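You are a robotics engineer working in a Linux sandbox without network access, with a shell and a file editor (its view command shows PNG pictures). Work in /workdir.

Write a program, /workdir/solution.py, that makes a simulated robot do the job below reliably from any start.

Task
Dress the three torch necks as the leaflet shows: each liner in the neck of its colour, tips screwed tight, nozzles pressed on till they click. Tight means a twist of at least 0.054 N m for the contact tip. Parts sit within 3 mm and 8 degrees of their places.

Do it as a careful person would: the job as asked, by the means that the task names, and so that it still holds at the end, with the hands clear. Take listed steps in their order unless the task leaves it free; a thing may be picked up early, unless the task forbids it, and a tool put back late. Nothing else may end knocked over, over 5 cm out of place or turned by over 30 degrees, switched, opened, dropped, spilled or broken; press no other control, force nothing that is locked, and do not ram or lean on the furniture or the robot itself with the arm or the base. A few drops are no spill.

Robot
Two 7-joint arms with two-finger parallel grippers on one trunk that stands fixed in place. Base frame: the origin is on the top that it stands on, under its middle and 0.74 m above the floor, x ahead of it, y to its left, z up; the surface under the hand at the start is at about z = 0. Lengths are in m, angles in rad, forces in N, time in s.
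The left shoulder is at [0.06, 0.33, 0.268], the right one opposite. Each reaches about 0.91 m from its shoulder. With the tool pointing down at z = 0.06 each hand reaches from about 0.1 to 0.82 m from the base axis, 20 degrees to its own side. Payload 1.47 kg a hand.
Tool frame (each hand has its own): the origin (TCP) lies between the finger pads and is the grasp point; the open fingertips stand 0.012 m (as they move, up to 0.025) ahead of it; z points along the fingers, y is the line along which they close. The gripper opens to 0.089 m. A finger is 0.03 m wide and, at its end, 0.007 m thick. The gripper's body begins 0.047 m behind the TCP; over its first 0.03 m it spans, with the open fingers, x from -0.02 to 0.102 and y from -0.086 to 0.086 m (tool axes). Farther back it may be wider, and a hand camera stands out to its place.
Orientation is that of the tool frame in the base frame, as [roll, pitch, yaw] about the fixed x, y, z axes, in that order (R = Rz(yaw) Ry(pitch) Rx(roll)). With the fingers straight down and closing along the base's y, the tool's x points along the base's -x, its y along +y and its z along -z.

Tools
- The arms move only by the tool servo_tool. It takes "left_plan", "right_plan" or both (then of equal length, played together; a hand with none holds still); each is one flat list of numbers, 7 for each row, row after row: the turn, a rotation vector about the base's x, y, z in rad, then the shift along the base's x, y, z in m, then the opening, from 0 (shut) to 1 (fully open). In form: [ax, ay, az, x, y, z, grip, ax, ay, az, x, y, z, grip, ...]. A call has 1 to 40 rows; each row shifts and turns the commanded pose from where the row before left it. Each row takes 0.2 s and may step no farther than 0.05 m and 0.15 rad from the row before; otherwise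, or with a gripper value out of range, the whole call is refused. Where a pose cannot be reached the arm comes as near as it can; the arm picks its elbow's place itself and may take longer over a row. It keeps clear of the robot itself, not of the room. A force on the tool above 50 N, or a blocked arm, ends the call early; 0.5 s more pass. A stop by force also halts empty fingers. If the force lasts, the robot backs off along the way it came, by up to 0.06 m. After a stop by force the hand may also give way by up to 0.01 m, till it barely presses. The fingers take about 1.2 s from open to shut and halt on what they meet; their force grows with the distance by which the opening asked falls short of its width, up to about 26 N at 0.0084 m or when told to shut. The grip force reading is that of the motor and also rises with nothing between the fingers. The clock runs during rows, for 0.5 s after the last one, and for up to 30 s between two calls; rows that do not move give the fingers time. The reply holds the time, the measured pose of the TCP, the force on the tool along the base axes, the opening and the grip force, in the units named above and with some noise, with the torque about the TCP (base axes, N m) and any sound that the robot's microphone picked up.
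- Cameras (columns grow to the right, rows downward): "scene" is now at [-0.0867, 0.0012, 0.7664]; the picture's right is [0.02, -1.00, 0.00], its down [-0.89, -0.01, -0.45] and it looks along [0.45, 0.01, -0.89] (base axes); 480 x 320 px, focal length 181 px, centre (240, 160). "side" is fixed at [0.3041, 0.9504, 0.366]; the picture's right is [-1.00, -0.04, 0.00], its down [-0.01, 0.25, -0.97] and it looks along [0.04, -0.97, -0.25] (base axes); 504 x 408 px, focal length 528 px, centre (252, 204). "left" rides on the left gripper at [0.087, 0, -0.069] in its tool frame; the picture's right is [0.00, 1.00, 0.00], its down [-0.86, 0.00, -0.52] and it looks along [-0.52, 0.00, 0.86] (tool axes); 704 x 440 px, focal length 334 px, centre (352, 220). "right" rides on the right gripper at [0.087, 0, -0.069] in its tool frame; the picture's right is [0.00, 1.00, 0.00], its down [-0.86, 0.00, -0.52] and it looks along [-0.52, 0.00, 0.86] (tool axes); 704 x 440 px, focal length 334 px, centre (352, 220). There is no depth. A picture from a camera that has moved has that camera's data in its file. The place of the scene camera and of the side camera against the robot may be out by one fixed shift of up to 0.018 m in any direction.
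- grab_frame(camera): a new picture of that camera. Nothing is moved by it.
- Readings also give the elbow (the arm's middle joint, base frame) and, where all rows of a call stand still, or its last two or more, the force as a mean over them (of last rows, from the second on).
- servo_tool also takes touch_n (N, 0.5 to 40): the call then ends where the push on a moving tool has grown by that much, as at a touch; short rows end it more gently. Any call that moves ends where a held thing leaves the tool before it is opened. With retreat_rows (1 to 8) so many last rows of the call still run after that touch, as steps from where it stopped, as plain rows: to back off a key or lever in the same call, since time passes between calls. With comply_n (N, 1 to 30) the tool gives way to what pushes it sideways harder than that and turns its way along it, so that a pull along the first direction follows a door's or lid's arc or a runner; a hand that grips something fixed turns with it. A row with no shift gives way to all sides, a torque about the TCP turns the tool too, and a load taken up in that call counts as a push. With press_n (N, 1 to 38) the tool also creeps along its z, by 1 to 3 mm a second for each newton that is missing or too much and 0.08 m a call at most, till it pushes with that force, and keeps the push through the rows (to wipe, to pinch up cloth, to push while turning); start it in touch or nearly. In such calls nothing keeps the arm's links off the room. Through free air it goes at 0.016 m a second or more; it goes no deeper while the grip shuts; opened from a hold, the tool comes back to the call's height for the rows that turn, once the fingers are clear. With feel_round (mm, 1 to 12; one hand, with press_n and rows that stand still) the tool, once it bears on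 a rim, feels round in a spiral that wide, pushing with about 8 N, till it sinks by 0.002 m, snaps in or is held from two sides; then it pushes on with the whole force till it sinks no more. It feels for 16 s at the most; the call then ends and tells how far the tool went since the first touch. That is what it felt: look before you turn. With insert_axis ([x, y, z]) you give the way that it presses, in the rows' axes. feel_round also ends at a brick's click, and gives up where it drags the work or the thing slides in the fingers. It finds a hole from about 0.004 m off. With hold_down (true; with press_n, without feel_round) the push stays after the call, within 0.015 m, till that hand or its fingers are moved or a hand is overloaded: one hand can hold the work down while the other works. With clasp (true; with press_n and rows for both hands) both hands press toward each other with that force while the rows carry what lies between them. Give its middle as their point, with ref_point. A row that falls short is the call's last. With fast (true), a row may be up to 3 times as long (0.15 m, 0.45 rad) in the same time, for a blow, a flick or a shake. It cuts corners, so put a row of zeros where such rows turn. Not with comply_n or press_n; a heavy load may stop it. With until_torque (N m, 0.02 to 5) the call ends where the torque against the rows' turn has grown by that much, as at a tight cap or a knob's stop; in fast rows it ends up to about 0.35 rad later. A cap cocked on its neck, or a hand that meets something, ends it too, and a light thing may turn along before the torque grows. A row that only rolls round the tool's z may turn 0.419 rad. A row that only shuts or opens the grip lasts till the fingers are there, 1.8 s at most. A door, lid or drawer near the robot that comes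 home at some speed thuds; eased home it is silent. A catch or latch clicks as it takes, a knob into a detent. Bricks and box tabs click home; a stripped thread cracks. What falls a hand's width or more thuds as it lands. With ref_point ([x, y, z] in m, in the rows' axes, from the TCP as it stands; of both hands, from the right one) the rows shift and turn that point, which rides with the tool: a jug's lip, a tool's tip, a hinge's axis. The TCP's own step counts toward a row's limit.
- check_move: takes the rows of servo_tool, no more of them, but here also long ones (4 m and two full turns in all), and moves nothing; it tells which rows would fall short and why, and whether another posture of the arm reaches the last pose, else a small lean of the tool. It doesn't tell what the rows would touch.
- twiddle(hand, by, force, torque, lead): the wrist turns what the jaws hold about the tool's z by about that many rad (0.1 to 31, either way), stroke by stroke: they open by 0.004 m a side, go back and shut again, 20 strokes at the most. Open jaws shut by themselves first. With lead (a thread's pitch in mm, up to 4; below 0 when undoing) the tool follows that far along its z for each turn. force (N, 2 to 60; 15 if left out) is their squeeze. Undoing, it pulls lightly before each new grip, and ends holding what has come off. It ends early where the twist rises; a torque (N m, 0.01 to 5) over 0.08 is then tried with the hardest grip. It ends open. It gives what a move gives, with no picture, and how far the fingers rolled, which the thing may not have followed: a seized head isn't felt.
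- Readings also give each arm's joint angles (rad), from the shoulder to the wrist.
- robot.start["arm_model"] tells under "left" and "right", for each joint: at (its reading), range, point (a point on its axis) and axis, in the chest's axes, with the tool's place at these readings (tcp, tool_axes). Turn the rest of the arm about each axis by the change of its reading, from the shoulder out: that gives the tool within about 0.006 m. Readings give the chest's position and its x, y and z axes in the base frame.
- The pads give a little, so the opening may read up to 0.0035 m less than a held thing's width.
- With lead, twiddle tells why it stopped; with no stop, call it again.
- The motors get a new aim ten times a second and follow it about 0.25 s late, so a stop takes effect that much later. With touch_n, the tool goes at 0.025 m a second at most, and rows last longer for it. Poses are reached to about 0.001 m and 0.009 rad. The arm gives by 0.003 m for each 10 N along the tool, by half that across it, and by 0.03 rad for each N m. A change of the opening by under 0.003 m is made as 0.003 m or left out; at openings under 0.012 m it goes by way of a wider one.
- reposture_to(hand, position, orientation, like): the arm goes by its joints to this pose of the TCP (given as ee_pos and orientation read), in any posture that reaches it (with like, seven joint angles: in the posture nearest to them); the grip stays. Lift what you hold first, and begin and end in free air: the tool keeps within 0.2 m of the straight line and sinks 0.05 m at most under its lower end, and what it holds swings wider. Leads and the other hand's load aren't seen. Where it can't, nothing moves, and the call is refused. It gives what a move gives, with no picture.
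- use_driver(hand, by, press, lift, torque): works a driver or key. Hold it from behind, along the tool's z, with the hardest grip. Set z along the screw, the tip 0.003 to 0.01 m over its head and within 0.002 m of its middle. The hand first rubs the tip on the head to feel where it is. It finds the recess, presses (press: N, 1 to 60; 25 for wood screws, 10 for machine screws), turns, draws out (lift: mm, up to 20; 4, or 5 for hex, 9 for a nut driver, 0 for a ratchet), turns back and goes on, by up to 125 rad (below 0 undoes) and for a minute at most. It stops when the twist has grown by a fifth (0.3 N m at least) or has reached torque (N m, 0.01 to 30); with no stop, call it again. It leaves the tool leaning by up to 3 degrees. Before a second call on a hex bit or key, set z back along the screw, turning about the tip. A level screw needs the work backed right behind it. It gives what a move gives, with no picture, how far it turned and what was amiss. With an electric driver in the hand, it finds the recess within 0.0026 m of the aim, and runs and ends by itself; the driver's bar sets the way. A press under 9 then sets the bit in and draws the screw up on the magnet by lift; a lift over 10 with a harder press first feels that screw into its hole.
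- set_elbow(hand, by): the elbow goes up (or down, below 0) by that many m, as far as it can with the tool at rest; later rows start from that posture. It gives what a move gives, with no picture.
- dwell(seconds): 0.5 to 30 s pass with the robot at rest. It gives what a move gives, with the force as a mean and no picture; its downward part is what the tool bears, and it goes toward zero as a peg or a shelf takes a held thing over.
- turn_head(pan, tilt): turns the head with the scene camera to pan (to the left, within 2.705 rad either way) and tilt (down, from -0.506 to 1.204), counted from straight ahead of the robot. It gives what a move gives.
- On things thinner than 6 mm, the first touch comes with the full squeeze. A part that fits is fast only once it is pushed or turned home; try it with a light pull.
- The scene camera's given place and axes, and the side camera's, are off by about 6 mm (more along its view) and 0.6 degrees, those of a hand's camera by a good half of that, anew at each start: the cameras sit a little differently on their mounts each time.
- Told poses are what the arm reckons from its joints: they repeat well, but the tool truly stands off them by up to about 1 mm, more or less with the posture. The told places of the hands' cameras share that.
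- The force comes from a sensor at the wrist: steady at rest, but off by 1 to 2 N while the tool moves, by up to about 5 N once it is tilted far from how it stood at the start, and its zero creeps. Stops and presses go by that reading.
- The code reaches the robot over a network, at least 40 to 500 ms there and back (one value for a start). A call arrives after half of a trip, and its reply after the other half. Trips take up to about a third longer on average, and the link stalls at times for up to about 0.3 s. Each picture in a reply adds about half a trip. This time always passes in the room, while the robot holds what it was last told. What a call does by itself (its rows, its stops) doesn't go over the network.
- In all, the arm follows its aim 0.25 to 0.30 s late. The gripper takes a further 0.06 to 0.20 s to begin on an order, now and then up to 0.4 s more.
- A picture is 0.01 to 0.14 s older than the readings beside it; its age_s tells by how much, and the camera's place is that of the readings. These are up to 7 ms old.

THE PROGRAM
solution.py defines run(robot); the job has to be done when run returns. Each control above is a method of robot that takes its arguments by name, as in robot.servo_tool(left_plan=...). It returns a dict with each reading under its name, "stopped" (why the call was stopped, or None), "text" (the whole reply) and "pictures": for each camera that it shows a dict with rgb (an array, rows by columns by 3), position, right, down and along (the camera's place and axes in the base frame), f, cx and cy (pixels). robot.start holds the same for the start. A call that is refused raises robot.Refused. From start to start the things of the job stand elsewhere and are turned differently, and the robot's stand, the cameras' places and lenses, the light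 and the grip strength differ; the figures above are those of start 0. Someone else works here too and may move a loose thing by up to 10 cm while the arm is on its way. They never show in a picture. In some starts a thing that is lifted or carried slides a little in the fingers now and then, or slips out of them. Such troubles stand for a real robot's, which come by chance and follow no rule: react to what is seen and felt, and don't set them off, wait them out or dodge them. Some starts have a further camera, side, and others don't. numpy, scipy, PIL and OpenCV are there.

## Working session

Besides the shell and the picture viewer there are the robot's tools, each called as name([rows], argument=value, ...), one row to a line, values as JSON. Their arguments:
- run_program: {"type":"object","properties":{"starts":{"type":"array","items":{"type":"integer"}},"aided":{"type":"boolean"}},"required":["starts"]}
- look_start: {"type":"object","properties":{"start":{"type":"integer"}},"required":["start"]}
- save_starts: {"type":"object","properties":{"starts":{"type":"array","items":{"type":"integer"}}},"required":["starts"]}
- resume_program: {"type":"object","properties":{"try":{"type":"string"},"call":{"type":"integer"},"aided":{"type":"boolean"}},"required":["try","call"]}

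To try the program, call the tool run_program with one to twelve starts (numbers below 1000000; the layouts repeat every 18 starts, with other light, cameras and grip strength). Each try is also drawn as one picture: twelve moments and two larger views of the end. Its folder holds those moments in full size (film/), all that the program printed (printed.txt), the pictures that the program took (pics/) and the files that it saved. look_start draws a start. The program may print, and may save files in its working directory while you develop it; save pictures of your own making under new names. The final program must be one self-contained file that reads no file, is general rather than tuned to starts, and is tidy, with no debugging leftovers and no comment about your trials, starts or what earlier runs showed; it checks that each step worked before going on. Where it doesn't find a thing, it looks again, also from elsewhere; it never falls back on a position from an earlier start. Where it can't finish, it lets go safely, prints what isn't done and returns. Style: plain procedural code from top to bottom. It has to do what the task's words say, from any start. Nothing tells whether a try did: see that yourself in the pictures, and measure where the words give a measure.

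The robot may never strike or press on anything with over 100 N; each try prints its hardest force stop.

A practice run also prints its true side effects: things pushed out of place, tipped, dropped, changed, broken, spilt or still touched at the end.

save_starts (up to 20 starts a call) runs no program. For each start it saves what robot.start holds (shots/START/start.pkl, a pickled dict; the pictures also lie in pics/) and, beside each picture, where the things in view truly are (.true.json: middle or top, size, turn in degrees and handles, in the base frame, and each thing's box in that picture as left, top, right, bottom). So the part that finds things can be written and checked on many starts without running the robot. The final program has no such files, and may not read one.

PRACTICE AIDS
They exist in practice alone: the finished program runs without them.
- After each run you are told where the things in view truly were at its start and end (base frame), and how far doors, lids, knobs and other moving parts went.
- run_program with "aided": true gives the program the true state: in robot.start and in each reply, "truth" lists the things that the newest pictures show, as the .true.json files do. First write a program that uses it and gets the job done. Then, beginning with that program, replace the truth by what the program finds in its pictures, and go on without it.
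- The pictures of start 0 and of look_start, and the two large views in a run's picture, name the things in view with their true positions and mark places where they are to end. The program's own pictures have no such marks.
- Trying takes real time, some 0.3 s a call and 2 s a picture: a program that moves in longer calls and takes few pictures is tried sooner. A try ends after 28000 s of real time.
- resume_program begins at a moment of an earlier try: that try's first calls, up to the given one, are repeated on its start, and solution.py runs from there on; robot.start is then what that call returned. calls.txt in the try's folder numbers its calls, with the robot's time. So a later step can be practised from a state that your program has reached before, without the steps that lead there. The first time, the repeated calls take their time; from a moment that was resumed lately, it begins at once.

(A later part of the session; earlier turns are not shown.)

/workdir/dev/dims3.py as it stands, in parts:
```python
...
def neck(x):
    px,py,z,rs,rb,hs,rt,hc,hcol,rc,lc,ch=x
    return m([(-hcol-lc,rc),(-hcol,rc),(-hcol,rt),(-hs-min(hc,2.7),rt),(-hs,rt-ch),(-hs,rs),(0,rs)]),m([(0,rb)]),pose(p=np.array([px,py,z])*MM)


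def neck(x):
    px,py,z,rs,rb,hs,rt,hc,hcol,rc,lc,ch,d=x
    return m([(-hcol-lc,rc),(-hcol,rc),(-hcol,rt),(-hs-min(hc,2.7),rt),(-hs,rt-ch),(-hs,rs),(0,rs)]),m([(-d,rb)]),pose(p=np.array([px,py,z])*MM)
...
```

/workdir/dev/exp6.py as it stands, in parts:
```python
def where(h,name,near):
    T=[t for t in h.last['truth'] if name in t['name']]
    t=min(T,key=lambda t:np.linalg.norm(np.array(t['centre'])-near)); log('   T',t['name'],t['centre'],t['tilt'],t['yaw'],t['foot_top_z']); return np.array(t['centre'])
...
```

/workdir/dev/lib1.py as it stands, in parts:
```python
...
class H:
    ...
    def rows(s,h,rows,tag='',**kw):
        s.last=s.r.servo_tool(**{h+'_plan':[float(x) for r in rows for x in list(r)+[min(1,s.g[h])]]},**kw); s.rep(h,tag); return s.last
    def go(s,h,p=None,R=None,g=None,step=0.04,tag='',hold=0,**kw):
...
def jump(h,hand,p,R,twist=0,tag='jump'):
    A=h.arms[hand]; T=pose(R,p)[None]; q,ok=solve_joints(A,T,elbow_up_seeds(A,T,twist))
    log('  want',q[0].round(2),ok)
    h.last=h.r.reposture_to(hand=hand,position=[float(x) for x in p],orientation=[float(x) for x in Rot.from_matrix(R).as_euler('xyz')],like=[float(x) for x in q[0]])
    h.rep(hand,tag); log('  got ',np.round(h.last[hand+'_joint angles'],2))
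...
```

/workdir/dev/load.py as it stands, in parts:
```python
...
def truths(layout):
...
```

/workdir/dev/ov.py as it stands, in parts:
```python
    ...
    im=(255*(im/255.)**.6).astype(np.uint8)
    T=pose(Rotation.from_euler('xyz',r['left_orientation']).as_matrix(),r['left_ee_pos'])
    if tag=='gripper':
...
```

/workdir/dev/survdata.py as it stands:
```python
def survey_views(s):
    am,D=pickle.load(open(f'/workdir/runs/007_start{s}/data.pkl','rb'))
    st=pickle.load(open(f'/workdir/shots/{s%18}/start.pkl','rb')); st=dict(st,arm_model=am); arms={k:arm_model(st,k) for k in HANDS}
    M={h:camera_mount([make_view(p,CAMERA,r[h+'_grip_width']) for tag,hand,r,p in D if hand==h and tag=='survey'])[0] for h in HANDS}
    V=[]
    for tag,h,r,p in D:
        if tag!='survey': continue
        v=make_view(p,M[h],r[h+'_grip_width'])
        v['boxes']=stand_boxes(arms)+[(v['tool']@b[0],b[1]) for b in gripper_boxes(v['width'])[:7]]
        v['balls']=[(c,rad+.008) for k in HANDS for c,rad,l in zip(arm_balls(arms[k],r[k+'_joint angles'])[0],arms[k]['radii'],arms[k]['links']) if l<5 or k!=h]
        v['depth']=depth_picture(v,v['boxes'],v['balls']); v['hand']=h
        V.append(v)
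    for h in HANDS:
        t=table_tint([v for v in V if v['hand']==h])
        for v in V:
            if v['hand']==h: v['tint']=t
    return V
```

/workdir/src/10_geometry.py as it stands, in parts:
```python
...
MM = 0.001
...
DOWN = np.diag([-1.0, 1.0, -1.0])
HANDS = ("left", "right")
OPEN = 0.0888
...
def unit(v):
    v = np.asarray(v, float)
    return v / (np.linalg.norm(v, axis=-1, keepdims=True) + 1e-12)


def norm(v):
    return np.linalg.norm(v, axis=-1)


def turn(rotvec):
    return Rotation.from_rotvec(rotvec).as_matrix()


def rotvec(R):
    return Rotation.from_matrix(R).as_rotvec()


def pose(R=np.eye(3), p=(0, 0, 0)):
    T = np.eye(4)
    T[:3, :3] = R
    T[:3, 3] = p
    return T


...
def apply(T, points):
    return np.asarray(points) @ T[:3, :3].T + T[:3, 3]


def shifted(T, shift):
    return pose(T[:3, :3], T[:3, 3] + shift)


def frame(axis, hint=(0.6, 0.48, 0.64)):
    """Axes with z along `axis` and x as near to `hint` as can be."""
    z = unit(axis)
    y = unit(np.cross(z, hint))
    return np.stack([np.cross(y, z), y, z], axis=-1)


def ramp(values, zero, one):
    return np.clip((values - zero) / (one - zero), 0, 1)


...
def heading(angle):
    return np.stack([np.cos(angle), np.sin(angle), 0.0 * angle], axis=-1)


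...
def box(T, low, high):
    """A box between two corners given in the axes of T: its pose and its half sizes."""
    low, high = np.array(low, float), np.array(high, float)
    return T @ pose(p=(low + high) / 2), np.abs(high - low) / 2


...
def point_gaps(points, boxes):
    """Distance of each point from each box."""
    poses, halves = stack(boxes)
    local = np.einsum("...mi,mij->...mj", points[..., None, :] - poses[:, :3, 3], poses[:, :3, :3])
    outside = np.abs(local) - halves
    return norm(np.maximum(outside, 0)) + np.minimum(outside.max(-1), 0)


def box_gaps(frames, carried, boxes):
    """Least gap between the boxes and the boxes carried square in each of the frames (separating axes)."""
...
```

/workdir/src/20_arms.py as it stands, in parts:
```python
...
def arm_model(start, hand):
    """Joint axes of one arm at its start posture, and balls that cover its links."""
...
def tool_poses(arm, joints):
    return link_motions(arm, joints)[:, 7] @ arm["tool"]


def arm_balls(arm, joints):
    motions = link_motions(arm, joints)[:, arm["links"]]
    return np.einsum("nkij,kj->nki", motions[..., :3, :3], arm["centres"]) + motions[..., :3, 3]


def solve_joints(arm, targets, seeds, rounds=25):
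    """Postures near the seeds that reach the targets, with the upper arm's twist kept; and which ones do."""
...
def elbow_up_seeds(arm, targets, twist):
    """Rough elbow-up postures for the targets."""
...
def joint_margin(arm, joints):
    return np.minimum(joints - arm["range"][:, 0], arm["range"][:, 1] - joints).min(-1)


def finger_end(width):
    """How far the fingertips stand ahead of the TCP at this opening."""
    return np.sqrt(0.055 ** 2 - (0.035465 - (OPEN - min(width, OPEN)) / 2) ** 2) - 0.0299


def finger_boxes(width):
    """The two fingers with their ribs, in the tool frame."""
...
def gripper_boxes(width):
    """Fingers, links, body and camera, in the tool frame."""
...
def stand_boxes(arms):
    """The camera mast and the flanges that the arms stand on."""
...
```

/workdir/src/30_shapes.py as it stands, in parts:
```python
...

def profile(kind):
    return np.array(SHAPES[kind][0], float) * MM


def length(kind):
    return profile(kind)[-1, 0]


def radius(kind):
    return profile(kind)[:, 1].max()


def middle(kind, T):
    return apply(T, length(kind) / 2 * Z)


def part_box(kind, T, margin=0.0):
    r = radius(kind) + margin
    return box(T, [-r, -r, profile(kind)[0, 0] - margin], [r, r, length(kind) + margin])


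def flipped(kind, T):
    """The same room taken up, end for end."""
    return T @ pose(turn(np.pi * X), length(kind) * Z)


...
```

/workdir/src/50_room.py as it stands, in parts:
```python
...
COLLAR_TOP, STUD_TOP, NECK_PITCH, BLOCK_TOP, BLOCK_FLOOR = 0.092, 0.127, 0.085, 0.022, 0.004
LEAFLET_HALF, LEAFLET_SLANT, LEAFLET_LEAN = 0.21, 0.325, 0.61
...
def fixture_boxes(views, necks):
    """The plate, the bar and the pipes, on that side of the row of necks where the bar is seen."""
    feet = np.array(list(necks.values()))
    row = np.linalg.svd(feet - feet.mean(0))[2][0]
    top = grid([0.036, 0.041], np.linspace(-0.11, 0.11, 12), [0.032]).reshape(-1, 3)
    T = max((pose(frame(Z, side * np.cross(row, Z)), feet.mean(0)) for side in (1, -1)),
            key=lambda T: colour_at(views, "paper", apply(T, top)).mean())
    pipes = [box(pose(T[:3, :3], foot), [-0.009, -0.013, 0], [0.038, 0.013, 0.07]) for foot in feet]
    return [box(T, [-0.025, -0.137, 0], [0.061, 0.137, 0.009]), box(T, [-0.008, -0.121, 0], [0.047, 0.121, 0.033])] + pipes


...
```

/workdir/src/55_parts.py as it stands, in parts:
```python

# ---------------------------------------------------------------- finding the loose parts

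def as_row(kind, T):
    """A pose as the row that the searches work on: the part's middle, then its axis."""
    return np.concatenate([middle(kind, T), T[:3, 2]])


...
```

View /workdir/v/m.png

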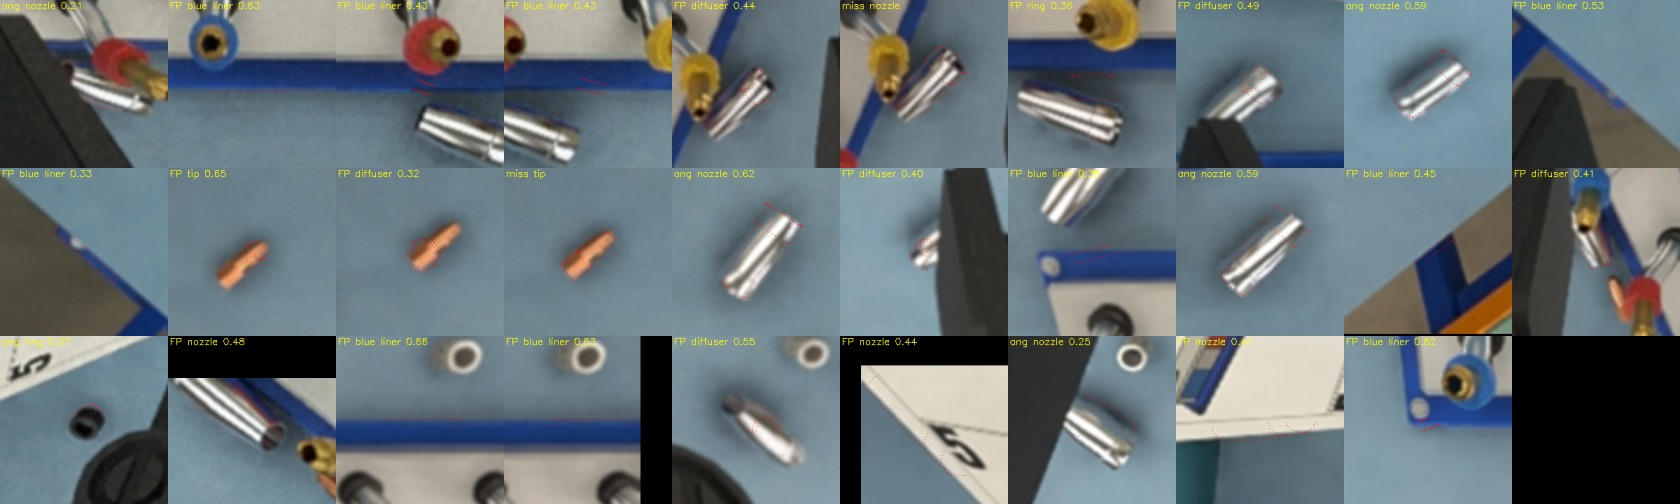

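```bash
cd /workdir
sed -i 's/\[-0.025, -0.137, 0\], \[0.061, 0.137, 0.009\]/[-0.028, -0.138, 0], [0.063, 0.138, 0.009]/' src/50_room.py
cat > src/60_motion.py <<'EOF'


# ---------------------------------------------------------------- keeping clear

TABLE = box(np.eye(4), [-1, -1, -0.2], [1, 1, 0])


class Trouble(Exception):
    """A step didn't go as planned."""


def other(hand):
    return HANDS[1 - HANDS.index(hand)]


def tool_pose(job, hand):
    reading = job["reading"]
    return pose(Rotation.from_euler("xyz", reading[hand + "_orientation"]).as_matrix(), reading[hand + "_ee_pos"])


def joints_of(job, hand):
    return np.array(job["reading"][hand + "_joint angles"])


def opening(job, hand):
    return job["reading"][hand + "_grip_width"]


def placed(T, boxes):
    return [(T @ own, half) for own, half in boxes]


def hand_boxes(job, hand, width=None):
    """The gripper and what it holds, in the tool frame."""
    held = job["held"][hand]
    load = [part_box(held["kind"], held["pose"], 2 * MM)] if held else []
    return gripper_boxes(opening(job, hand) if width is None else width) + load


def neck_boxes(job, colour):
    """A neck with what it wears."""
    T = pose(p=job["necks"][colour])
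    boxes = [box(T, [-0.013, -0.013, 0.06], [0.013, 0.013, 0.119]), box(T, [-0.005, -0.005, 0.119], [0.005, 0.005, STUD_TOP])]
    return boxes + [part_box(kind, shifted(T, SEATS[kind] * Z)) for kind in job["dressed"][colour] if SEATS[kind] + length(kind) > STUD_TOP]


def room_boxes(job, part=None, neck=None, loose=True):
    """All that stands on the table, but for one part or one neck."""
    boxes = job["stand"] + job["furniture"]
    boxes += [b for colour in job["necks"] if colour != neck for b in neck_boxes(job, colour)]
    return boxes + [part_box(p["kind"], p["pose"]) for p in job["parts"] if loose and p is not part and p["fit"] > SURE]


def arm_body(job, hand, joints=None, width=None):
    """An arm in some posture as obstacle: its gripper's boxes, its balls' centres and their radii."""
    arm = job["arms"][hand]
    tool = tool_pose(job, hand) if joints is None else tool_poses(arm, joints)[0]
    centres = arm_balls(arm, joints_of(job, hand) if joints is None else joints)[0]
    return placed(tool, hand_boxes(job, hand, width)), centres, arm["radii"]


def body_gaps(job, hand, joints, carried, boxes, body):
    """For each posture, the least gap of the arm to the boxes, and of arm and gripper to `body` and the arm's own base."""
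    arm, (other_boxes, other_centres, other_radii) = job["arms"][hand], body
    tools, balls, radii = tool_poses(arm, joints), arm_balls(arm, joints), arm["radii"]
    moving, base, wrist = arm["links"] >= 2, arm["links"] <= 1, arm["links"] >= 5

    def apart(a, a_radii, b, b_radii):
        return (norm(a[:, :, None] - b[..., None, :, :]) - a_radii[:, None] - b_radii).min((1, 2))

    centres = np.concatenate([np.broadcast_to(other_centres, balls.shape), balls[:, arm["links"] <= 2]], axis=1)
    local = (centres - tools[:, None, :3, 3]) @ tools[:, :3, :3]
    sizes = np.concatenate([other_radii, radii[arm["links"] <= 2]])
    return np.min([(point_gaps(balls[:, moving], boxes + other_boxes + [TABLE]).min(2) - radii[moving]).min(1),
                   apart(balls[:, moving], radii[moving], other_centres, other_radii),
                   apart(balls[:, wrist], radii[wrist], balls[:, base], radii[base]) + 0.01,
                   (point_gaps(local, carried).min(2) - sizes).min(1),
                   box_gaps(tools, carried, other_boxes or [TABLE]) + 1.0 * (not other_boxes)], axis=0)


def rate_poses(job, hand, targets, costs, ways, carried, boxes, body, keep=160):
    """Postures and costs for working at each target and moving from there by its `way`; infinite cost where it can't."""
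    arm = job["arms"][hand]
    ways = np.broadcast_to(ways, (len(targets), 3))
    costs, postures = np.array(costs, float), np.zeros((len(targets), 7))
    costs[box_gaps(targets, carried[:12], [TABLE]) < 0.7 * MM] = np.inf
    gaps = np.ones(len(targets))
    for share in (0, 0.3, 0.6, 1):
        live = np.isfinite(costs) & (gaps > 1.5 * MM)
        frames = targets[live].copy()
        frames[:, :3, 3] += share * ways[live]
        gaps[live] = np.minimum(gaps[live], box_gaps(frames, carried, boxes + [(shifted(TABLE[0], -0.012 * Z), TABLE[1])]))
    costs += np.where(gaps > 1.5 * MM, 3 * ramp(gaps, 0.012, 0) ** 2, np.inf)
    rated = np.full(len(targets), np.inf)
    order = np.argsort(costs)[:np.isfinite(costs).sum()]
    for first in range(0, len(order), keep):
        if rated.min() < costs[order[first]] + 0.5:
            break
        for twist in (0, 0.6, -0.6, 1.2, -1.2):
            batch = order[first:first + keep]
            batch = batch[rated[batch] > costs[batch] + abs(twist)]
            if not len(batch):
                continue
            far = targets[batch].copy()
            far[:, :3, 3] += ways[batch]
            near_joints, near_ok = solve_joints(arm, targets[batch], elbow_up_seeds(arm, targets[batch], twist), 16)
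            far_joints, far_ok = solve_joints(arm, far, near_joints, 5)
            gap = np.minimum(*(body_gaps(job, hand, q, carried, boxes, body) for q in (near_joints, far_joints)))
            margin = np.minimum(*(joint_margin(arm, q) for q in (near_joints, far_joints)))
            margin = np.minimum(margin, np.minimum(near_joints[:, 3] - 0.35, near_joints[:, 5] - 0.15))
            cost = (costs[batch] + abs(twist) + 4 * ramp(gap, 0.04, 0) ** 2 + 2 * ramp(margin, 0.5, 0) ** 2
                    + 0.06 * np.abs(far_joints - joints_of(job, hand)).sum(1))
            cost[~(near_ok & far_ok & (gap > 4 * MM) & (margin > 0.08) & (norm(far_joints - near_joints) < 1.2))] = np.inf
            better = cost < rated[batch]
            rated[batch[better]], postures[batch[better]] = cost[better], far_joints[better]
    return postures, rated


# ---------------------------------------------------------------- moving

def call(job, control, **arguments):
    """Use one of the robot's controls and keep its readings; a held part that is gone is a trouble."""
    reply = job["reading"] = getattr(job["robot"], control)(**arguments)
    for hand, held in job["held"].items():
        if held and abs(opening(job, hand) - held["width"]) > max(3 * MM, 0.3 * held["width"]):
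            job["held"][hand], job["aim"][hand] = None, tool_pose(job, hand)
            job["last seen"][held["kind"]] = apply(tool_pose(job, hand), middle(held["kind"], held["pose"]))
            raise Trouble(f"the {held['kind']} left the fingers")
    return reply


def rows_to(job, hand, target, step):
    aim = job["aim"][hand]
    change = np.concatenate([rotvec(target[:3, :3] @ aim[:3, :3].T), target[:3, 3] - aim[:3, 3]])
    count = int(np.clip(np.ceil(max(norm(change[:3]) / 0.12, norm(change[3:]) / step)), 1, 40))
    return {hand + "_plan": [*map(float, change / count), job["grip"][hand]] * count}


def move(job, hand, target, step=0.02, **options):
    """Take the tool straight to the target; False where a touch ended the move before it."""
    begin, rows = job["aim"][hand], rows_to(job, hand, target, step)
    job["aim"][hand] = target
    reply = call(job, "servo_tool", **rows, **options)
    now = tool_pose(job, hand)
    if reply["stopped"]:
        way = unit(target[:3, 3] - begin[:3, 3])
        job["aim"][hand] = shifted(begin, way * np.dot(now[:3, 3] - begin[:3, 3], way))
        if "touch_n" not in options:
            job["aim"][hand] = now
            raise Trouble(f"the {hand} arm was stopped")
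    elif "out of reach" in reply["text"] and norm(now[:3, 3] - target[:3, 3]) > 2 * MM:
        job["aim"][hand] = now
        raise Trouble(f"the {hand} arm fell short")
    return not reply["stopped"]


def move_by(job, hand, shift, step=0.02, **options):
    return move(job, hand, shifted(job["aim"][hand], shift), step, **options)


def can_move(job, hand, target):
    return "fall short" not in job["robot"].check_move(**rows_to(job, hand, target, 0.015))["text"]


def settle(job, hand, point, goal, tolerance=0.25 * MM):
    """Shift the tool till a point given in its axes reads as standing at the goal."""
    for attempt in range(5):
        error = goal - apply(tool_pose(job, hand), point)
        if norm(error * [1, 1, 0.4]) < tolerance:
            break
        if not move_by(job, hand, error * (1 if attempt < 2 else 0.6), 0.002, touch_n=5):
            break


def set_grip(job, hand, width):
    job["grip"][hand] = min(1.0, float(width / OPEN))
    call(job, "servo_tool", **{hand + "_plan": [0, 0, 0, 0, 0, 0, job["grip"][hand]]})


def raised(arm, joints, height):
    """The posture that holds the tool as this one does, but no lower than the height."""
    T = tool_poses(arm, joints)
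    T[0, 2, 3] = max(T[0, 2, 3], height)
    found, ok = solve_joints(arm, T, [joints])
    return found[0] if ok[0] and joint_margin(arm, found[0]) > 0.02 and norm(found[0] - joints) < 2 else joints


def free_way(job, hand, goal):
    """Postures by which the arm gets to the goal clear of everything, or None."""
    arm, begin = job["arms"][hand], joints_of(job, hand)
    boxes, carried, body = room_boxes(job), hand_boxes(job, hand), arm_body(job, other(hand))
    routes = [[begin, goal]]
    for height in (0.14, 0.19, 0.24, 0.3, 0.37):
        up, down = raised(arm, begin, height), raised(arm, goal, height)
        routes += [[begin, up, goal], [begin, down, goal], [begin, up, down, goal]]
    routes += [[begin, up, job["park"][hand], down, goal]]
    best, best_gap = None, 0.3
    for route in routes:
        path = np.vstack([np.linspace(a, b, int(np.abs(b - a).max() / 0.04) + 2) for a, b in zip(route, route[1:])])
        tools = tool_poses(arm, path)
        gaps = np.minimum(box_gaps(tools, carried, boxes + [TABLE]), body_gaps(job, hand, path, carried, boxes, body))
        gone = np.concatenate([[0], np.cumsum(np.abs(np.diff(path, axis=0)).max(1))])
        wanted = np.minimum(0.025, np.minimum(gaps[0] + 0.03 * gone, gaps[-1] + 0.03 * (gone[-1] - gone)))
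        gap = 1 + ((gaps - wanted) / np.maximum(wanted, 4 * MM)).min()
        if gap > best_gap:
            best, best_gap = route, gap
        if gap > 0.9:
            break
    return best


def travel(job, hand, goal, target=None):
    """Bring the arm through free air into a posture; `target` is the tool's exact pose there."""
    arm = job["arms"][hand]
    route = free_way(job, hand, goal)
    if route is None and not job["held"][other(hand)] and norm(joints_of(job, other(hand)) - job["park"][other(hand)]) > 0.2:
        park(job, other(hand))
        route = free_way(job, hand, goal)
    if route is None:
        raise Trouble(f"no free way for the {hand} arm")
    stops = []
    for a, b in zip(route, route[1:]):
        stops += list(np.linspace(a, b, int(np.ceil(np.abs(b - a)[:6].max() / 0.9 + 1e-9)) + 1)[1:]) * bool(norm(b - a) > 0.01)
    for count, joints in enumerate(stops or [goal], 1):
        T = target if target is not None and count >= len(stops) else tool_poses(arm, joints)[0]
        try:
            job["aim"][hand] = T
            reply = call(job, "reposture_to", hand=hand, position=T[:3, 3].tolist(), like=joints.tolist(),
                         orientation=Rotation.from_matrix(T[:3, :3]).as_euler("xyz").tolist())
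        except job["robot"].Refused as refusal:
            job["aim"][hand] = tool_pose(job, hand)
            raise Trouble(f"the {hand} arm refused a way: {refusal}")
        if reply["stopped"]:
            job["aim"][hand] = tool_pose(job, hand)
            raise Trouble(f"the {hand} arm was stopped on its way")


def park_posture(arm):
    base = arm["points"][0] * [1, 1, 0]
    outward = heading(0.75 * np.sign(base[1]))
    T = pose(frame(-Z, outward), base + 0.3 * outward + 0.34 * Z)[None]
    return solve_joints(arm, T, elbow_up_seeds(arm, T, 0))[0][0]


def park(job, hand):
    if norm(joints_of(job, hand) - job["park"][hand]) > 0.2:
        travel(job, hand, job["park"][hand])
EOF
cat > src/70_grasps.py <<'EOF'


# ---------------------------------------------------------------- choosing a grasp

def tool_at(R, point, across, bite, width):
    """The tool's pose that has the point on its pads, `across` from their middle and `bite` behind their end."""
    return pose(R, point - R @ [across, 0, finger_end(width) - bite])


def ends(kind, T):
    """The poses that count as this one: parts that look alike from both ends may be taken either way up."""
    return [T] if kind in ("tip", "nozzle") else [T, flipped(kind, T)]


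def end_grasps(kind, T):
    """Grasps by the top, in which the part can go onto a neck; each with its cost and the part's pose as held."""
    width = 2 * np.interp(BARE[kind] + 2 * MM, *profile(kind).T)
    for U, lean, roll in product(ends(kind, T), np.radians([0, 12, -12, 24, -24, 35, -35]), np.radians(np.arange(0, 360, 10))):
        if lean == 0 or kind not in ("tip", "nozzle"):
            R = U[:3, :3] @ turn(roll * Z) @ turn(lean * Y) @ DOWN
            across = -np.clip(0.025 * lean, -0.009, 0.009)
            height = BARE[kind] - 1.5 * MM * bool(lean) + (0.016 - abs(across)) * abs(np.sin(lean))
            yield tool_at(R, apply(U, height * Z), across, 0, width), 4 * abs(lean), U


def side_grasps(kind, T):
    """Grasps across the foot, which leave the top free for the other hand."""
    r = radius(kind)
    for U, side, roll, pitch in product(ends(kind, T), (1, -1), np.radians([0, 8, -8, 16, -16, 24, -24]), np.radians([0, 8, -8])):
        axis = U[:3, 2]
        R = turn(roll * axis) @ frame(unit(axis * axis[2] - Z), -side * axis) @ turn(pitch * Y)
        for bite in np.array([r - 1.7 * MM, r - 3.2 * MM, r - 5 * MM, r - 7.5 * MM]).clip(1.3 * MM):
            edge = apply(U, (BARE[kind] - 3 * MM - 0.025 * max(0, -side * pitch)) * Z)
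            if bite >= 0.35 * r:
                yield tool_at(R, edge, -side * 0.016, bite, 2 * r), 3 * abs(roll) + 6 * abs(pitch) + 2 * (1 - bite / r) + 0.8 * (side < 0), U


def any_grasps(kind, T):
    """Grasps across the part or over its ends, good only for carrying it elsewhere; each with its width."""
    axis, r = T[:3, 2], radius(kind)
    level = [unit(np.cross(axis, Z))] if abs(axis[2]) < 0.95 else heading(np.arange(0, np.pi, 0.26))
    holds = [(closing, share, 2 * r) for closing in level for share in (0.5, 0.3, 0.7)] + [(axis, 0.5, length(kind))]
    for (closing, share, width), side, lean, roll in product(holds, (1, -1), np.radians(np.arange(-48, 49, 12)), np.radians([0, 12, -12])):
        down = unit(closing * closing[2] - Z)
        R = frame(down, side * np.cross(closing, down)) @ turn(roll * X) @ turn(lean * Y)
        for across, bite in product((0, 0.011, -0.011), (r - 1.4 * MM, 0.6 * r, 0.35 * r)):
            cost = 1.5 * abs(lean) + 5 * abs(roll) + 2 * abs(share - 0.5) + 2 * (1 - bite / r) + 0.5 * (closing is axis)
            yield tool_at(R, apply(T, share * length(kind) * Z), across, bite, width), cost, width


def grasp_options(kind, T):
    """All grasps, as (use, tool pose, cost, the part's pose, its width between the pads)."""
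    options = [("fit", tool, cost, U, 2 * np.interp(BARE[kind] + 2 * MM, *profile(kind).T)) for tool, cost, U in end_grasps(kind, T)]
    if kind not in ("ring", "diffuser") and abs(T[2, 2]) < 0.9:
        options += [("pass", tool, cost + 1, U, 2 * radius(kind)) for tool, cost, U in side_grasps(kind, T)]
    tipped = kind in ("ring", "diffuser") and abs(T[2, 2]) < 0.7
    for tool, cost, width in any_grasps(kind, T):
        upright = abs(tool[:3, 2] @ T[:3, 2]) > 0.55 and abs(tool[:3, 1] @ T[:3, 2]) < 0.3
        options.append(("shift", tool, cost + 5.5 + 3 * (tipped and not upright), T, width))
    return [option for option in options if option[1][2, 2] < -0.6]


def plan_grasp(job, part, hands=HANDS, near=None):
    """The best grasp of a part, or None; with `near`, grasps close to that pose of the tool are favoured."""
    options, boxes, best = grasp_options(part["kind"], part["pose"]), room_boxes(job, part=part), None
    for use in ("fit", "pass", "shift"):
        for hand, slack, width in product(hands, (0.014, 0.008), sorted({round(o[4], 4) for o in options if o[0] == use})):
            group = [o for o in options if o[0] == use and round(o[4], 4) == width]
            targets = np.array([o[1] for o in group])
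            costs = np.array([o[2] for o in group]) + (slack < 0.01)
            costs += ramp(norm(part["pose"][:2, 3] - job["arms"][hand]["points"][0, :2]), 0.3, 0.8)
            for failed_hand, failed in job["failed grasps"]:
                costs += 4 * (failed_hand == hand) * (norm((targets - failed)[:, :3] * [0.1, 0.1, 0.1, 1]).max(1) < 0.02)
            if near is not None:
                costs += np.minimum(1.5, 3 * norm(targets[:, :3, :3] - near[:3, :3]).max(1))
            if best is None or costs.min() < best["cost"]:
                body = arm_body(job, other(hand), job["park"][other(hand)])
                carried = gripper_boxes(width + slack) + finger_boxes(width)
                postures, rated = rate_poses(job, hand, targets, costs, -APPROACH * targets[:, :3, 2], carried, boxes, body)
                k = rated.argmin()
                if rated[k] < (best["cost"] if best else np.inf):
                    best = {"use": use, "hand": hand, "tool": targets[k], "joints": postures[k], "cost": rated[k],
                            "width": width, "opening": width + slack, "pose": group[k][3]}
    return best
EOF
cat >> src/30_shapes.py <<'EOF'
EOF
python - <<'EOF'
s=open('/workdir/src/30_shapes.py').read()
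s=s.replace('''

def profile(kind):''','''# The height of each part's foot when it is home, and how much of its length the fingers leave bare to put it there.
SEATS = {"blue liner": 0.092, "red liner": 0.092, "yellow liner": 0.092,
         "ring": 0.092, "diffuser": 0.104, "tip": 0.118, "nozzle": 0.092}
BARE = {"blue liner": 0.034, "red liner": 0.034, "yellow liner": 0.034,
        "ring": 0.003, "diffuser": 0.004, "tip": 0.016, "nozzle": 0.027}


def profile(kind):''',1)
open('/workdir/src/30_shapes.py','w').write(s)
s=open('/workdir/src/70_grasps.py').read()
s=s.replace("a grasp\n\n","a grasp\n\nAPPROACH = 0.055\n\n\n",1)
s=s.replace("edge = apply(U, (BARE[kind] - 3 * MM","edge = apply(U, (min(BARE[kind], 0.5 * length(kind)) - 3 * MM")
open('/workdir/src/70_grasps.py','w').write(s)
s=open('/workdir/src/55_parts.py').read()
s=s.replace("loose parts\n\n","loose parts\n\nSURE = 0.45\n\n\n",1)
open('/workdir/src/55_parts.py','w').write(s)
EOF
cat >> dev/load.py <<'EOF'
def fake_job(layout,dressed=()):
    st=pickle.load(open(f'/workdir/shots/{layout}/start.pkl','rb')); arms={k:arm_model(st,k) for k in HANDS}
    tr=truths(layout); nb=[T for k,T in tr if k=='blue liner'][0][:3,3]*[1,1,0]; N=nb+[-.065,-.25,0]; lf=[T for k,T in tr if k=='leaflet'][0]
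    necks={'blue':N+.085*Y,'red':N,'yellow':N-.085*Y}; T=pose(p=N)
    F=[box(T,[-0.028,-0.138,0],[0.063,0.138,0.009]),box(T,[-0.008,-0.121,0],[0.047,0.121,0.033])]+[box(pose(p=f),[-0.009,-0.013,0],[0.038,0.013,0.07]) for f in necks.values()]
    a=np.radians(lf['yaw']+90); TL=pose(turn(a*Z),np.array(lf['centre'])*[1,1,0]-.0965*heading(a))@pose(turn((LEAFLET_LEAN-np.pi/2)*Y))
    F+=[box(pose(p=nb),[-.017,-.076,0],[.017,.076,.022]),box(TL,[-.004,-.216,-.17],[LEAFLET_SLANT+.008,.216,.004])]
    job={'reading':dict(st),'arms':arms,'held':{h:None for h in HANDS},'necks':necks,'dressed':{c:list(dressed) for c in necks},'stand':stand_boxes(arms),'furniture':F,
      'parts':[{'kind':k,'pose':T,'fit':1} for k,T in tr if k!='leaflet'],'failed grasps':[],'park':{h:park_posture(arms[h]) for h in HANDS}}
    for h in HANDS: put(job,h,job['park'][h])
    return job
def put(job,h,q):
    T=tool_poses(job['arms'][h],q)[0]; job['reading'].update({h+'_joint angles':q,h+'_ee_pos':T[:3,3],h+'_orientation':Rotation.from_matrix(T[:3,:3]).as_euler('xyz')})
EOF
cat > /tmp/t4.py <<'EOF'
exec(open('/workdir/dev/load.py').read())
n=0;t=time.time()
for L in range(18):
    job=fake_job(L)
    for kinds in (('blue liner','red liner','yellow liner'),('ring',),('diffuser',),('tip',),('nozzle',)):
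        todo=[p for p in job['parts'] if p['kind'] in kinds]
        for p in todo:
            g=plan_grasp(job,p); n+=1
            if g is None: print(L,p['kind'],middle(p['kind'],p['pose']).round(3),'NONE'); continue
            way=free_way(job,g['hand'],g['joints'])
            if g['cost']>(3.3 if g['use']=='pass' else 2) or way is None: print(L,p['kind'],middle(p['kind'],p['pose'])[:2].round(3),g['use'],g['hand'],round(g['cost'],1),'tilt',np.degrees(np.arccos(-g['tool'][2,2])).round(),g['joints'].round(1),round(g['opening']-g['width'],3),way and len(way))
        job['parts']=[p for p in job['parts'] if p['kind'] not in kinds]
        for c in job['dressed']: job['dressed'][c].append(kinds[0])
print((time.time()-t)/n)
EOF
OMP_NUM_THREADS=1 python /tmp/t4.py
```

```text
0 tip [ 0.18  -0.356] shift right 8.6 tilt 36.0 [ 0.1 -0.2  0.   2.8 -0.2  1.2 -0.1] 0.014 2
0 nozzle [ 0.109 -0.22 ] pass left 5.0 tilt 8.0 [ 1.5  0.3  0.   2.1 -0.1  0.6 -2.5] 0.014 None
0 nozzle [0.293 0.012] shift right 10.2 tilt 36.0 [ 1.3  0.2  0.   2.4 -0.9  0.9 -0.8] 0.014 3
1 ring [ 0.035 -0.106] fit left 2.2 tilt 12.0 [ 1.   0.3  0.6  2.2 -0.   0.9  0.7] 0.014 4
1 diffuser [ 0.321 -0.117] fit left 2.8 tilt 0.0 [1.  0.3 0.  2.  0.  0.8 1. ] 0.014 3
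1 tip [ 0.237 -0.36 ] pass left 5.7 tilt 0.0 [ 1.   1.1  0.6  0.9 -0.6  1.3  2.5] 0.014 3
1 nozzle [ 0.354 -0.224] shift right 6.8 tilt 0.0 [ 0.3 -0.3  0.   2.8 -0.   0.6 -2.8] 0.014 3
1 nozzle [ 0.152 -0.303] shift left 10.8 tilt 24.0 [1.2 0.9 0.  1.2 0.4 1.3 1.1] 0.014 3
2 diffuser [0.054 0.214] fit left 3.6 tilt 35.0 [ 1.4 -0.3  0.   2.8  0.1  1.2  0.1] 0.014 3
2 nozzle [ 0.002 -0.183] pass left 4.5 tilt 8.0 [ 0.5  0.6  1.2  2.2 -0.8  0.7 -1.6] 0.014 3
3 diffuser [0.152 0.36 ] fit left 4.8 tilt 35.0 [-0.3 -0.3  0.   2.9  0.   1.2  0. ] 0.014 2
3 diffuser [0.172 0.305] fit right 2.9 tilt 24.0 [1.2 0.8 0.  1.3 0.5 1.1 1.2] 0.014 2
3 tip [0.439 0.028] shift left 6.5 tilt 0.0 [0.7 0.3 0.  2.2 0.  0.7 0.7] 0.014 2
3 tip [ 0.214 -0.293] pass left 5.9 tilt 8.0 [ 0.9  0.9  0.6  1.2 -0.4  1.2 -2.4] 0.014 3
3 tip [ 0.242 -0.16 ] pass left 3.9 tilt 8.0 [ 1.2  0.4  0.   2.  -0.2  0.7 -1.6] 0.014 3
4 diffuser [0.329 0.065] fit right 2.1 tilt 0.0 [ 1.   0.2  0.   2.2 -0.   0.7  0.8] 0.014 3
4 diffuser [0.101 0.202] fit right 2.4 tilt 12.0 [1.4 0.3 0.  2.1 0.3 0.6 2.1] 0.014 None
4 tip [ 0.369 -0.208] pass right 3.9 tilt 0.0 [ 0.3 -0.1  0.   2.7  0.   0.6 -2.5] 0.014 2
4 tip [0.342 0.013] shift left 6.5 tilt 0.0 [ 0.8  0.1  0.   2.4 -0.   0.7  0.1] 0.014 2
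4 nozzle [ 0.249 -0.319] pass left 3.7 tilt 8.0 [ 1.3  0.9  0.   1.2  0.2  1.1 -1.5] 0.014 3
5 diffuser [0.2   0.305] fit right 2.5 tilt 12.0 [1.3 0.7 0.  1.5 0.3 0.9 1.7] 0.014 2
5 nozzle [ 0.201 -0.443] pass right 4.1 tilt 16.0 [-0.8 -0.5  0.   2.9  0.   1.   1.6] 0.014 2
6 tip [ 0.222 -0.374] shift right 7.9 tilt 36.0 [-0.3 -0.1  0.   2.6  0.   1.2  0. ] 0.014 2
6 tip [ 0.401 -0.101] pass right 4.0 tilt 8.0 [ 0.6  0.1  0.   2.4  0.2  0.7 -2.2] 0.014 2
6 nozzle [ 0.114 -0.411] shift right 10.2 tilt 36.0 [-1.1 -0.3  0.   2.8  0.1  1.2  0. ] 0.014 2
7 diffuser [0.212 0.403] fit left 2.4 tilt 24.0 [-0.5 -0.3  0.   2.8  0.   1.1  0. ] 0.014 2
7 tip [ 0.222 -0.104] shift left 8.4 tilt 24.0 [ 1.3  0.5  0.   1.8 -0.2  1.3 -0.3] 0.014 3
7 tip [ 0.344 -0.16 ] pass left 3.7 tilt 0.0 [ 1.1  0.5  0.   1.8 -0.   0.8 -1.6] 0.014 3
7 nozzle [ 0.141 -0.395] shift right 10.1 tilt 36.0 [-1.3 -0.3  0.   2.9  0.2  1.2  0.2] 0.014 2
8 tip [ 0.297 -0.41 ] pass right 4.0 tilt 8.0 [-0.3 -0.4  0.   2.9  0.   0.8  0.1] 0.014 2
8 tip [ 0.265 -0.022] shift left 6.8 tilt 0.0 [ 1.1  0.   0.   2.5 -0.   0.6 -2.1] 0.014 3
8 nozzle [ 0.172 -0.287] pass left 8.0 tilt 18.0 [ 1.3  0.6  0.   1.7  0.4  0.8 -2.7] 0.014 None
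9 tip [ 0.193 -0.337] shift right 8.3 tilt 36.0 [-0.2 -0.2  0.   2.8  0.1  1.2  0.1] 0.014 2
9 tip [ 0.273 -0.032] shift right 7.9 tilt 12.0 [ 1.1 -0.1  0.   2.6 -0.4  0.6 -1.4] 0.014 3
10 tip [ 0.453 -0.005] pass right 3.9 tilt 8.0 [ 0.7  0.3  0.   2.1  0.2  0.8 -1.8] 0.014 2
10 tip [0.266 0.127] shift right 7.5 tilt 0.0 [ 1.2  0.3  0.   2.1  0.   0.7 -2.5] 0.014 3
10 nozzle [ 0.284 -0.022] shift right 7.6 tilt 12.0 [ 1.1  0.   0.   2.5 -0.3  0.7 -1.1] 0.014 3
11 diffuser [ 0.371 -0.035] fit left 2.7 tilt 0.0 [ 0.9  0.2  0.   2.2 -0.   0.7  0.9] 0.014 3
11 tip [0.371 0.036] shift left 11.3 tilt 24.0 [ 0.6  0.3  0.   2.1  0.3  1.1 -2.5] 0.008 3
11 nozzle [ 0.023 -0.245] shift right 11.1 tilt 36.0 [ 2.5 -0.3  0.   2.9 -0.2  1.2 -0.1] 0.014 None
11 nozzle [ 0.215 -0.275] pass left 3.8 tilt 8.0 [ 1.3  0.6  0.   1.7  0.2  0.8 -2.7] 0.014 3
11 nozzle [ 0.211 -0.193] pass left 4.9 tilt 8.0 [ 1.3  0.3  0.   2.1 -0.   0.6  1.7] 0.014 3
12 diffuser [ 0.294 -0.015] fit right 3.4 tilt 35.0 [ 1.2 -0.1  0.   2.7 -1.1  0.6 -0.9] 0.014 3
13 tip [ 0.249 -0.099] shift left 10.9 tilt 36.0 [ 1.4  0.2  0.   2.3 -1.   0.8 -0.9] 0.014 3
13 tip [ 0.062 -0.146] pass left 3.1 tilt 0.0 [ 1.   0.3  0.6  2.2 -0.3  0.7 -0.8] 0.014 None
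13 nozzle [ 0.252 -0.029] shift left 10.1 tilt 36.0 [ 1.4  0.   0.   2.6 -1.1  0.7 -0.9] 0.014 3
14 nozzle [ 0.368 -0.065] shift left 8.3 tilt 0.0 [ 0.9  0.3  0.   2.1 -0.   0.7  1. ] 0.014 2
15 tip [ 0.181 -0.241] pass left 4.5 tilt 0.0 [ 1.3  0.6  0.   1.7 -0.   0.9  1.1] 0.014 None
15 tip [ 0.194 -0.188] pass left 4.3 tilt 0.0 [ 1.4  0.4  0.   1.9 -0.   0.8  1.9] 0.014 3
15 nozzle [ 0.258 -0.406] pass right 4.0 tilt 11.0 [-0.4 -0.5  0.   2.9  0.   0.9  2.4] 0.014 2
16 diffuser [0.129 0.222] fit right 2.6 tilt 24.0 [1.3 0.4 0.  2.  0.6 0.7 1.3] 0.014 3
16 tip [ 0.283 -0.05 ] shift left 8.7 tilt 36.0 [ 1.4  0.3  0.   2.1 -0.7  1.1 -0.7] 0.014 3
16 nozzle [ 0.18  -0.271] pass left 3.6 tilt 8.0 [1.3 0.5 0.  1.8 0.2 0.8 2.1] 0.014 3
17 diffuser [ 0.164 -0.241] fit left 2.1 tilt 12.0 [1.3 0.4 0.  1.9 0.3 0.7 2. ] 0.014 3
17 tip [ 0.263 -0.092] shift left 7.2 tilt 0.0 [ 1.1  0.2  0.   2.2  0.   0.7 -1.4] 0.014 3
17 tip [ 0.25  -0.514] pass right 3.6 tilt 0.0 [-0.3 -0.6 -0.6  3.  -0.5  0.8 -2.8] 0.014 2
17 nozzle [ 0.216 -0.389] pass left 6.5 tilt 11.0 [ 0.9  1.4  1.2  0.7 -1.   1.4  1.3] 0.014 3
1.618671601184745
```

```bash
cd /workdir && ls && wc -l src/*.py
```

```text
dev
pics
runs
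shots
solution.py
src
start0
v
  139 src/10_geometry.py
  126 src/20_arms.py
   92 src/30_shapes.py
  155 src/40_vision.py
   59 src/45_colours.py
  106 src/50_room.py
  118 src/55_parts.py
  247 src/60_motion.py
   87 src/70_grasps.py
 1129 total
```

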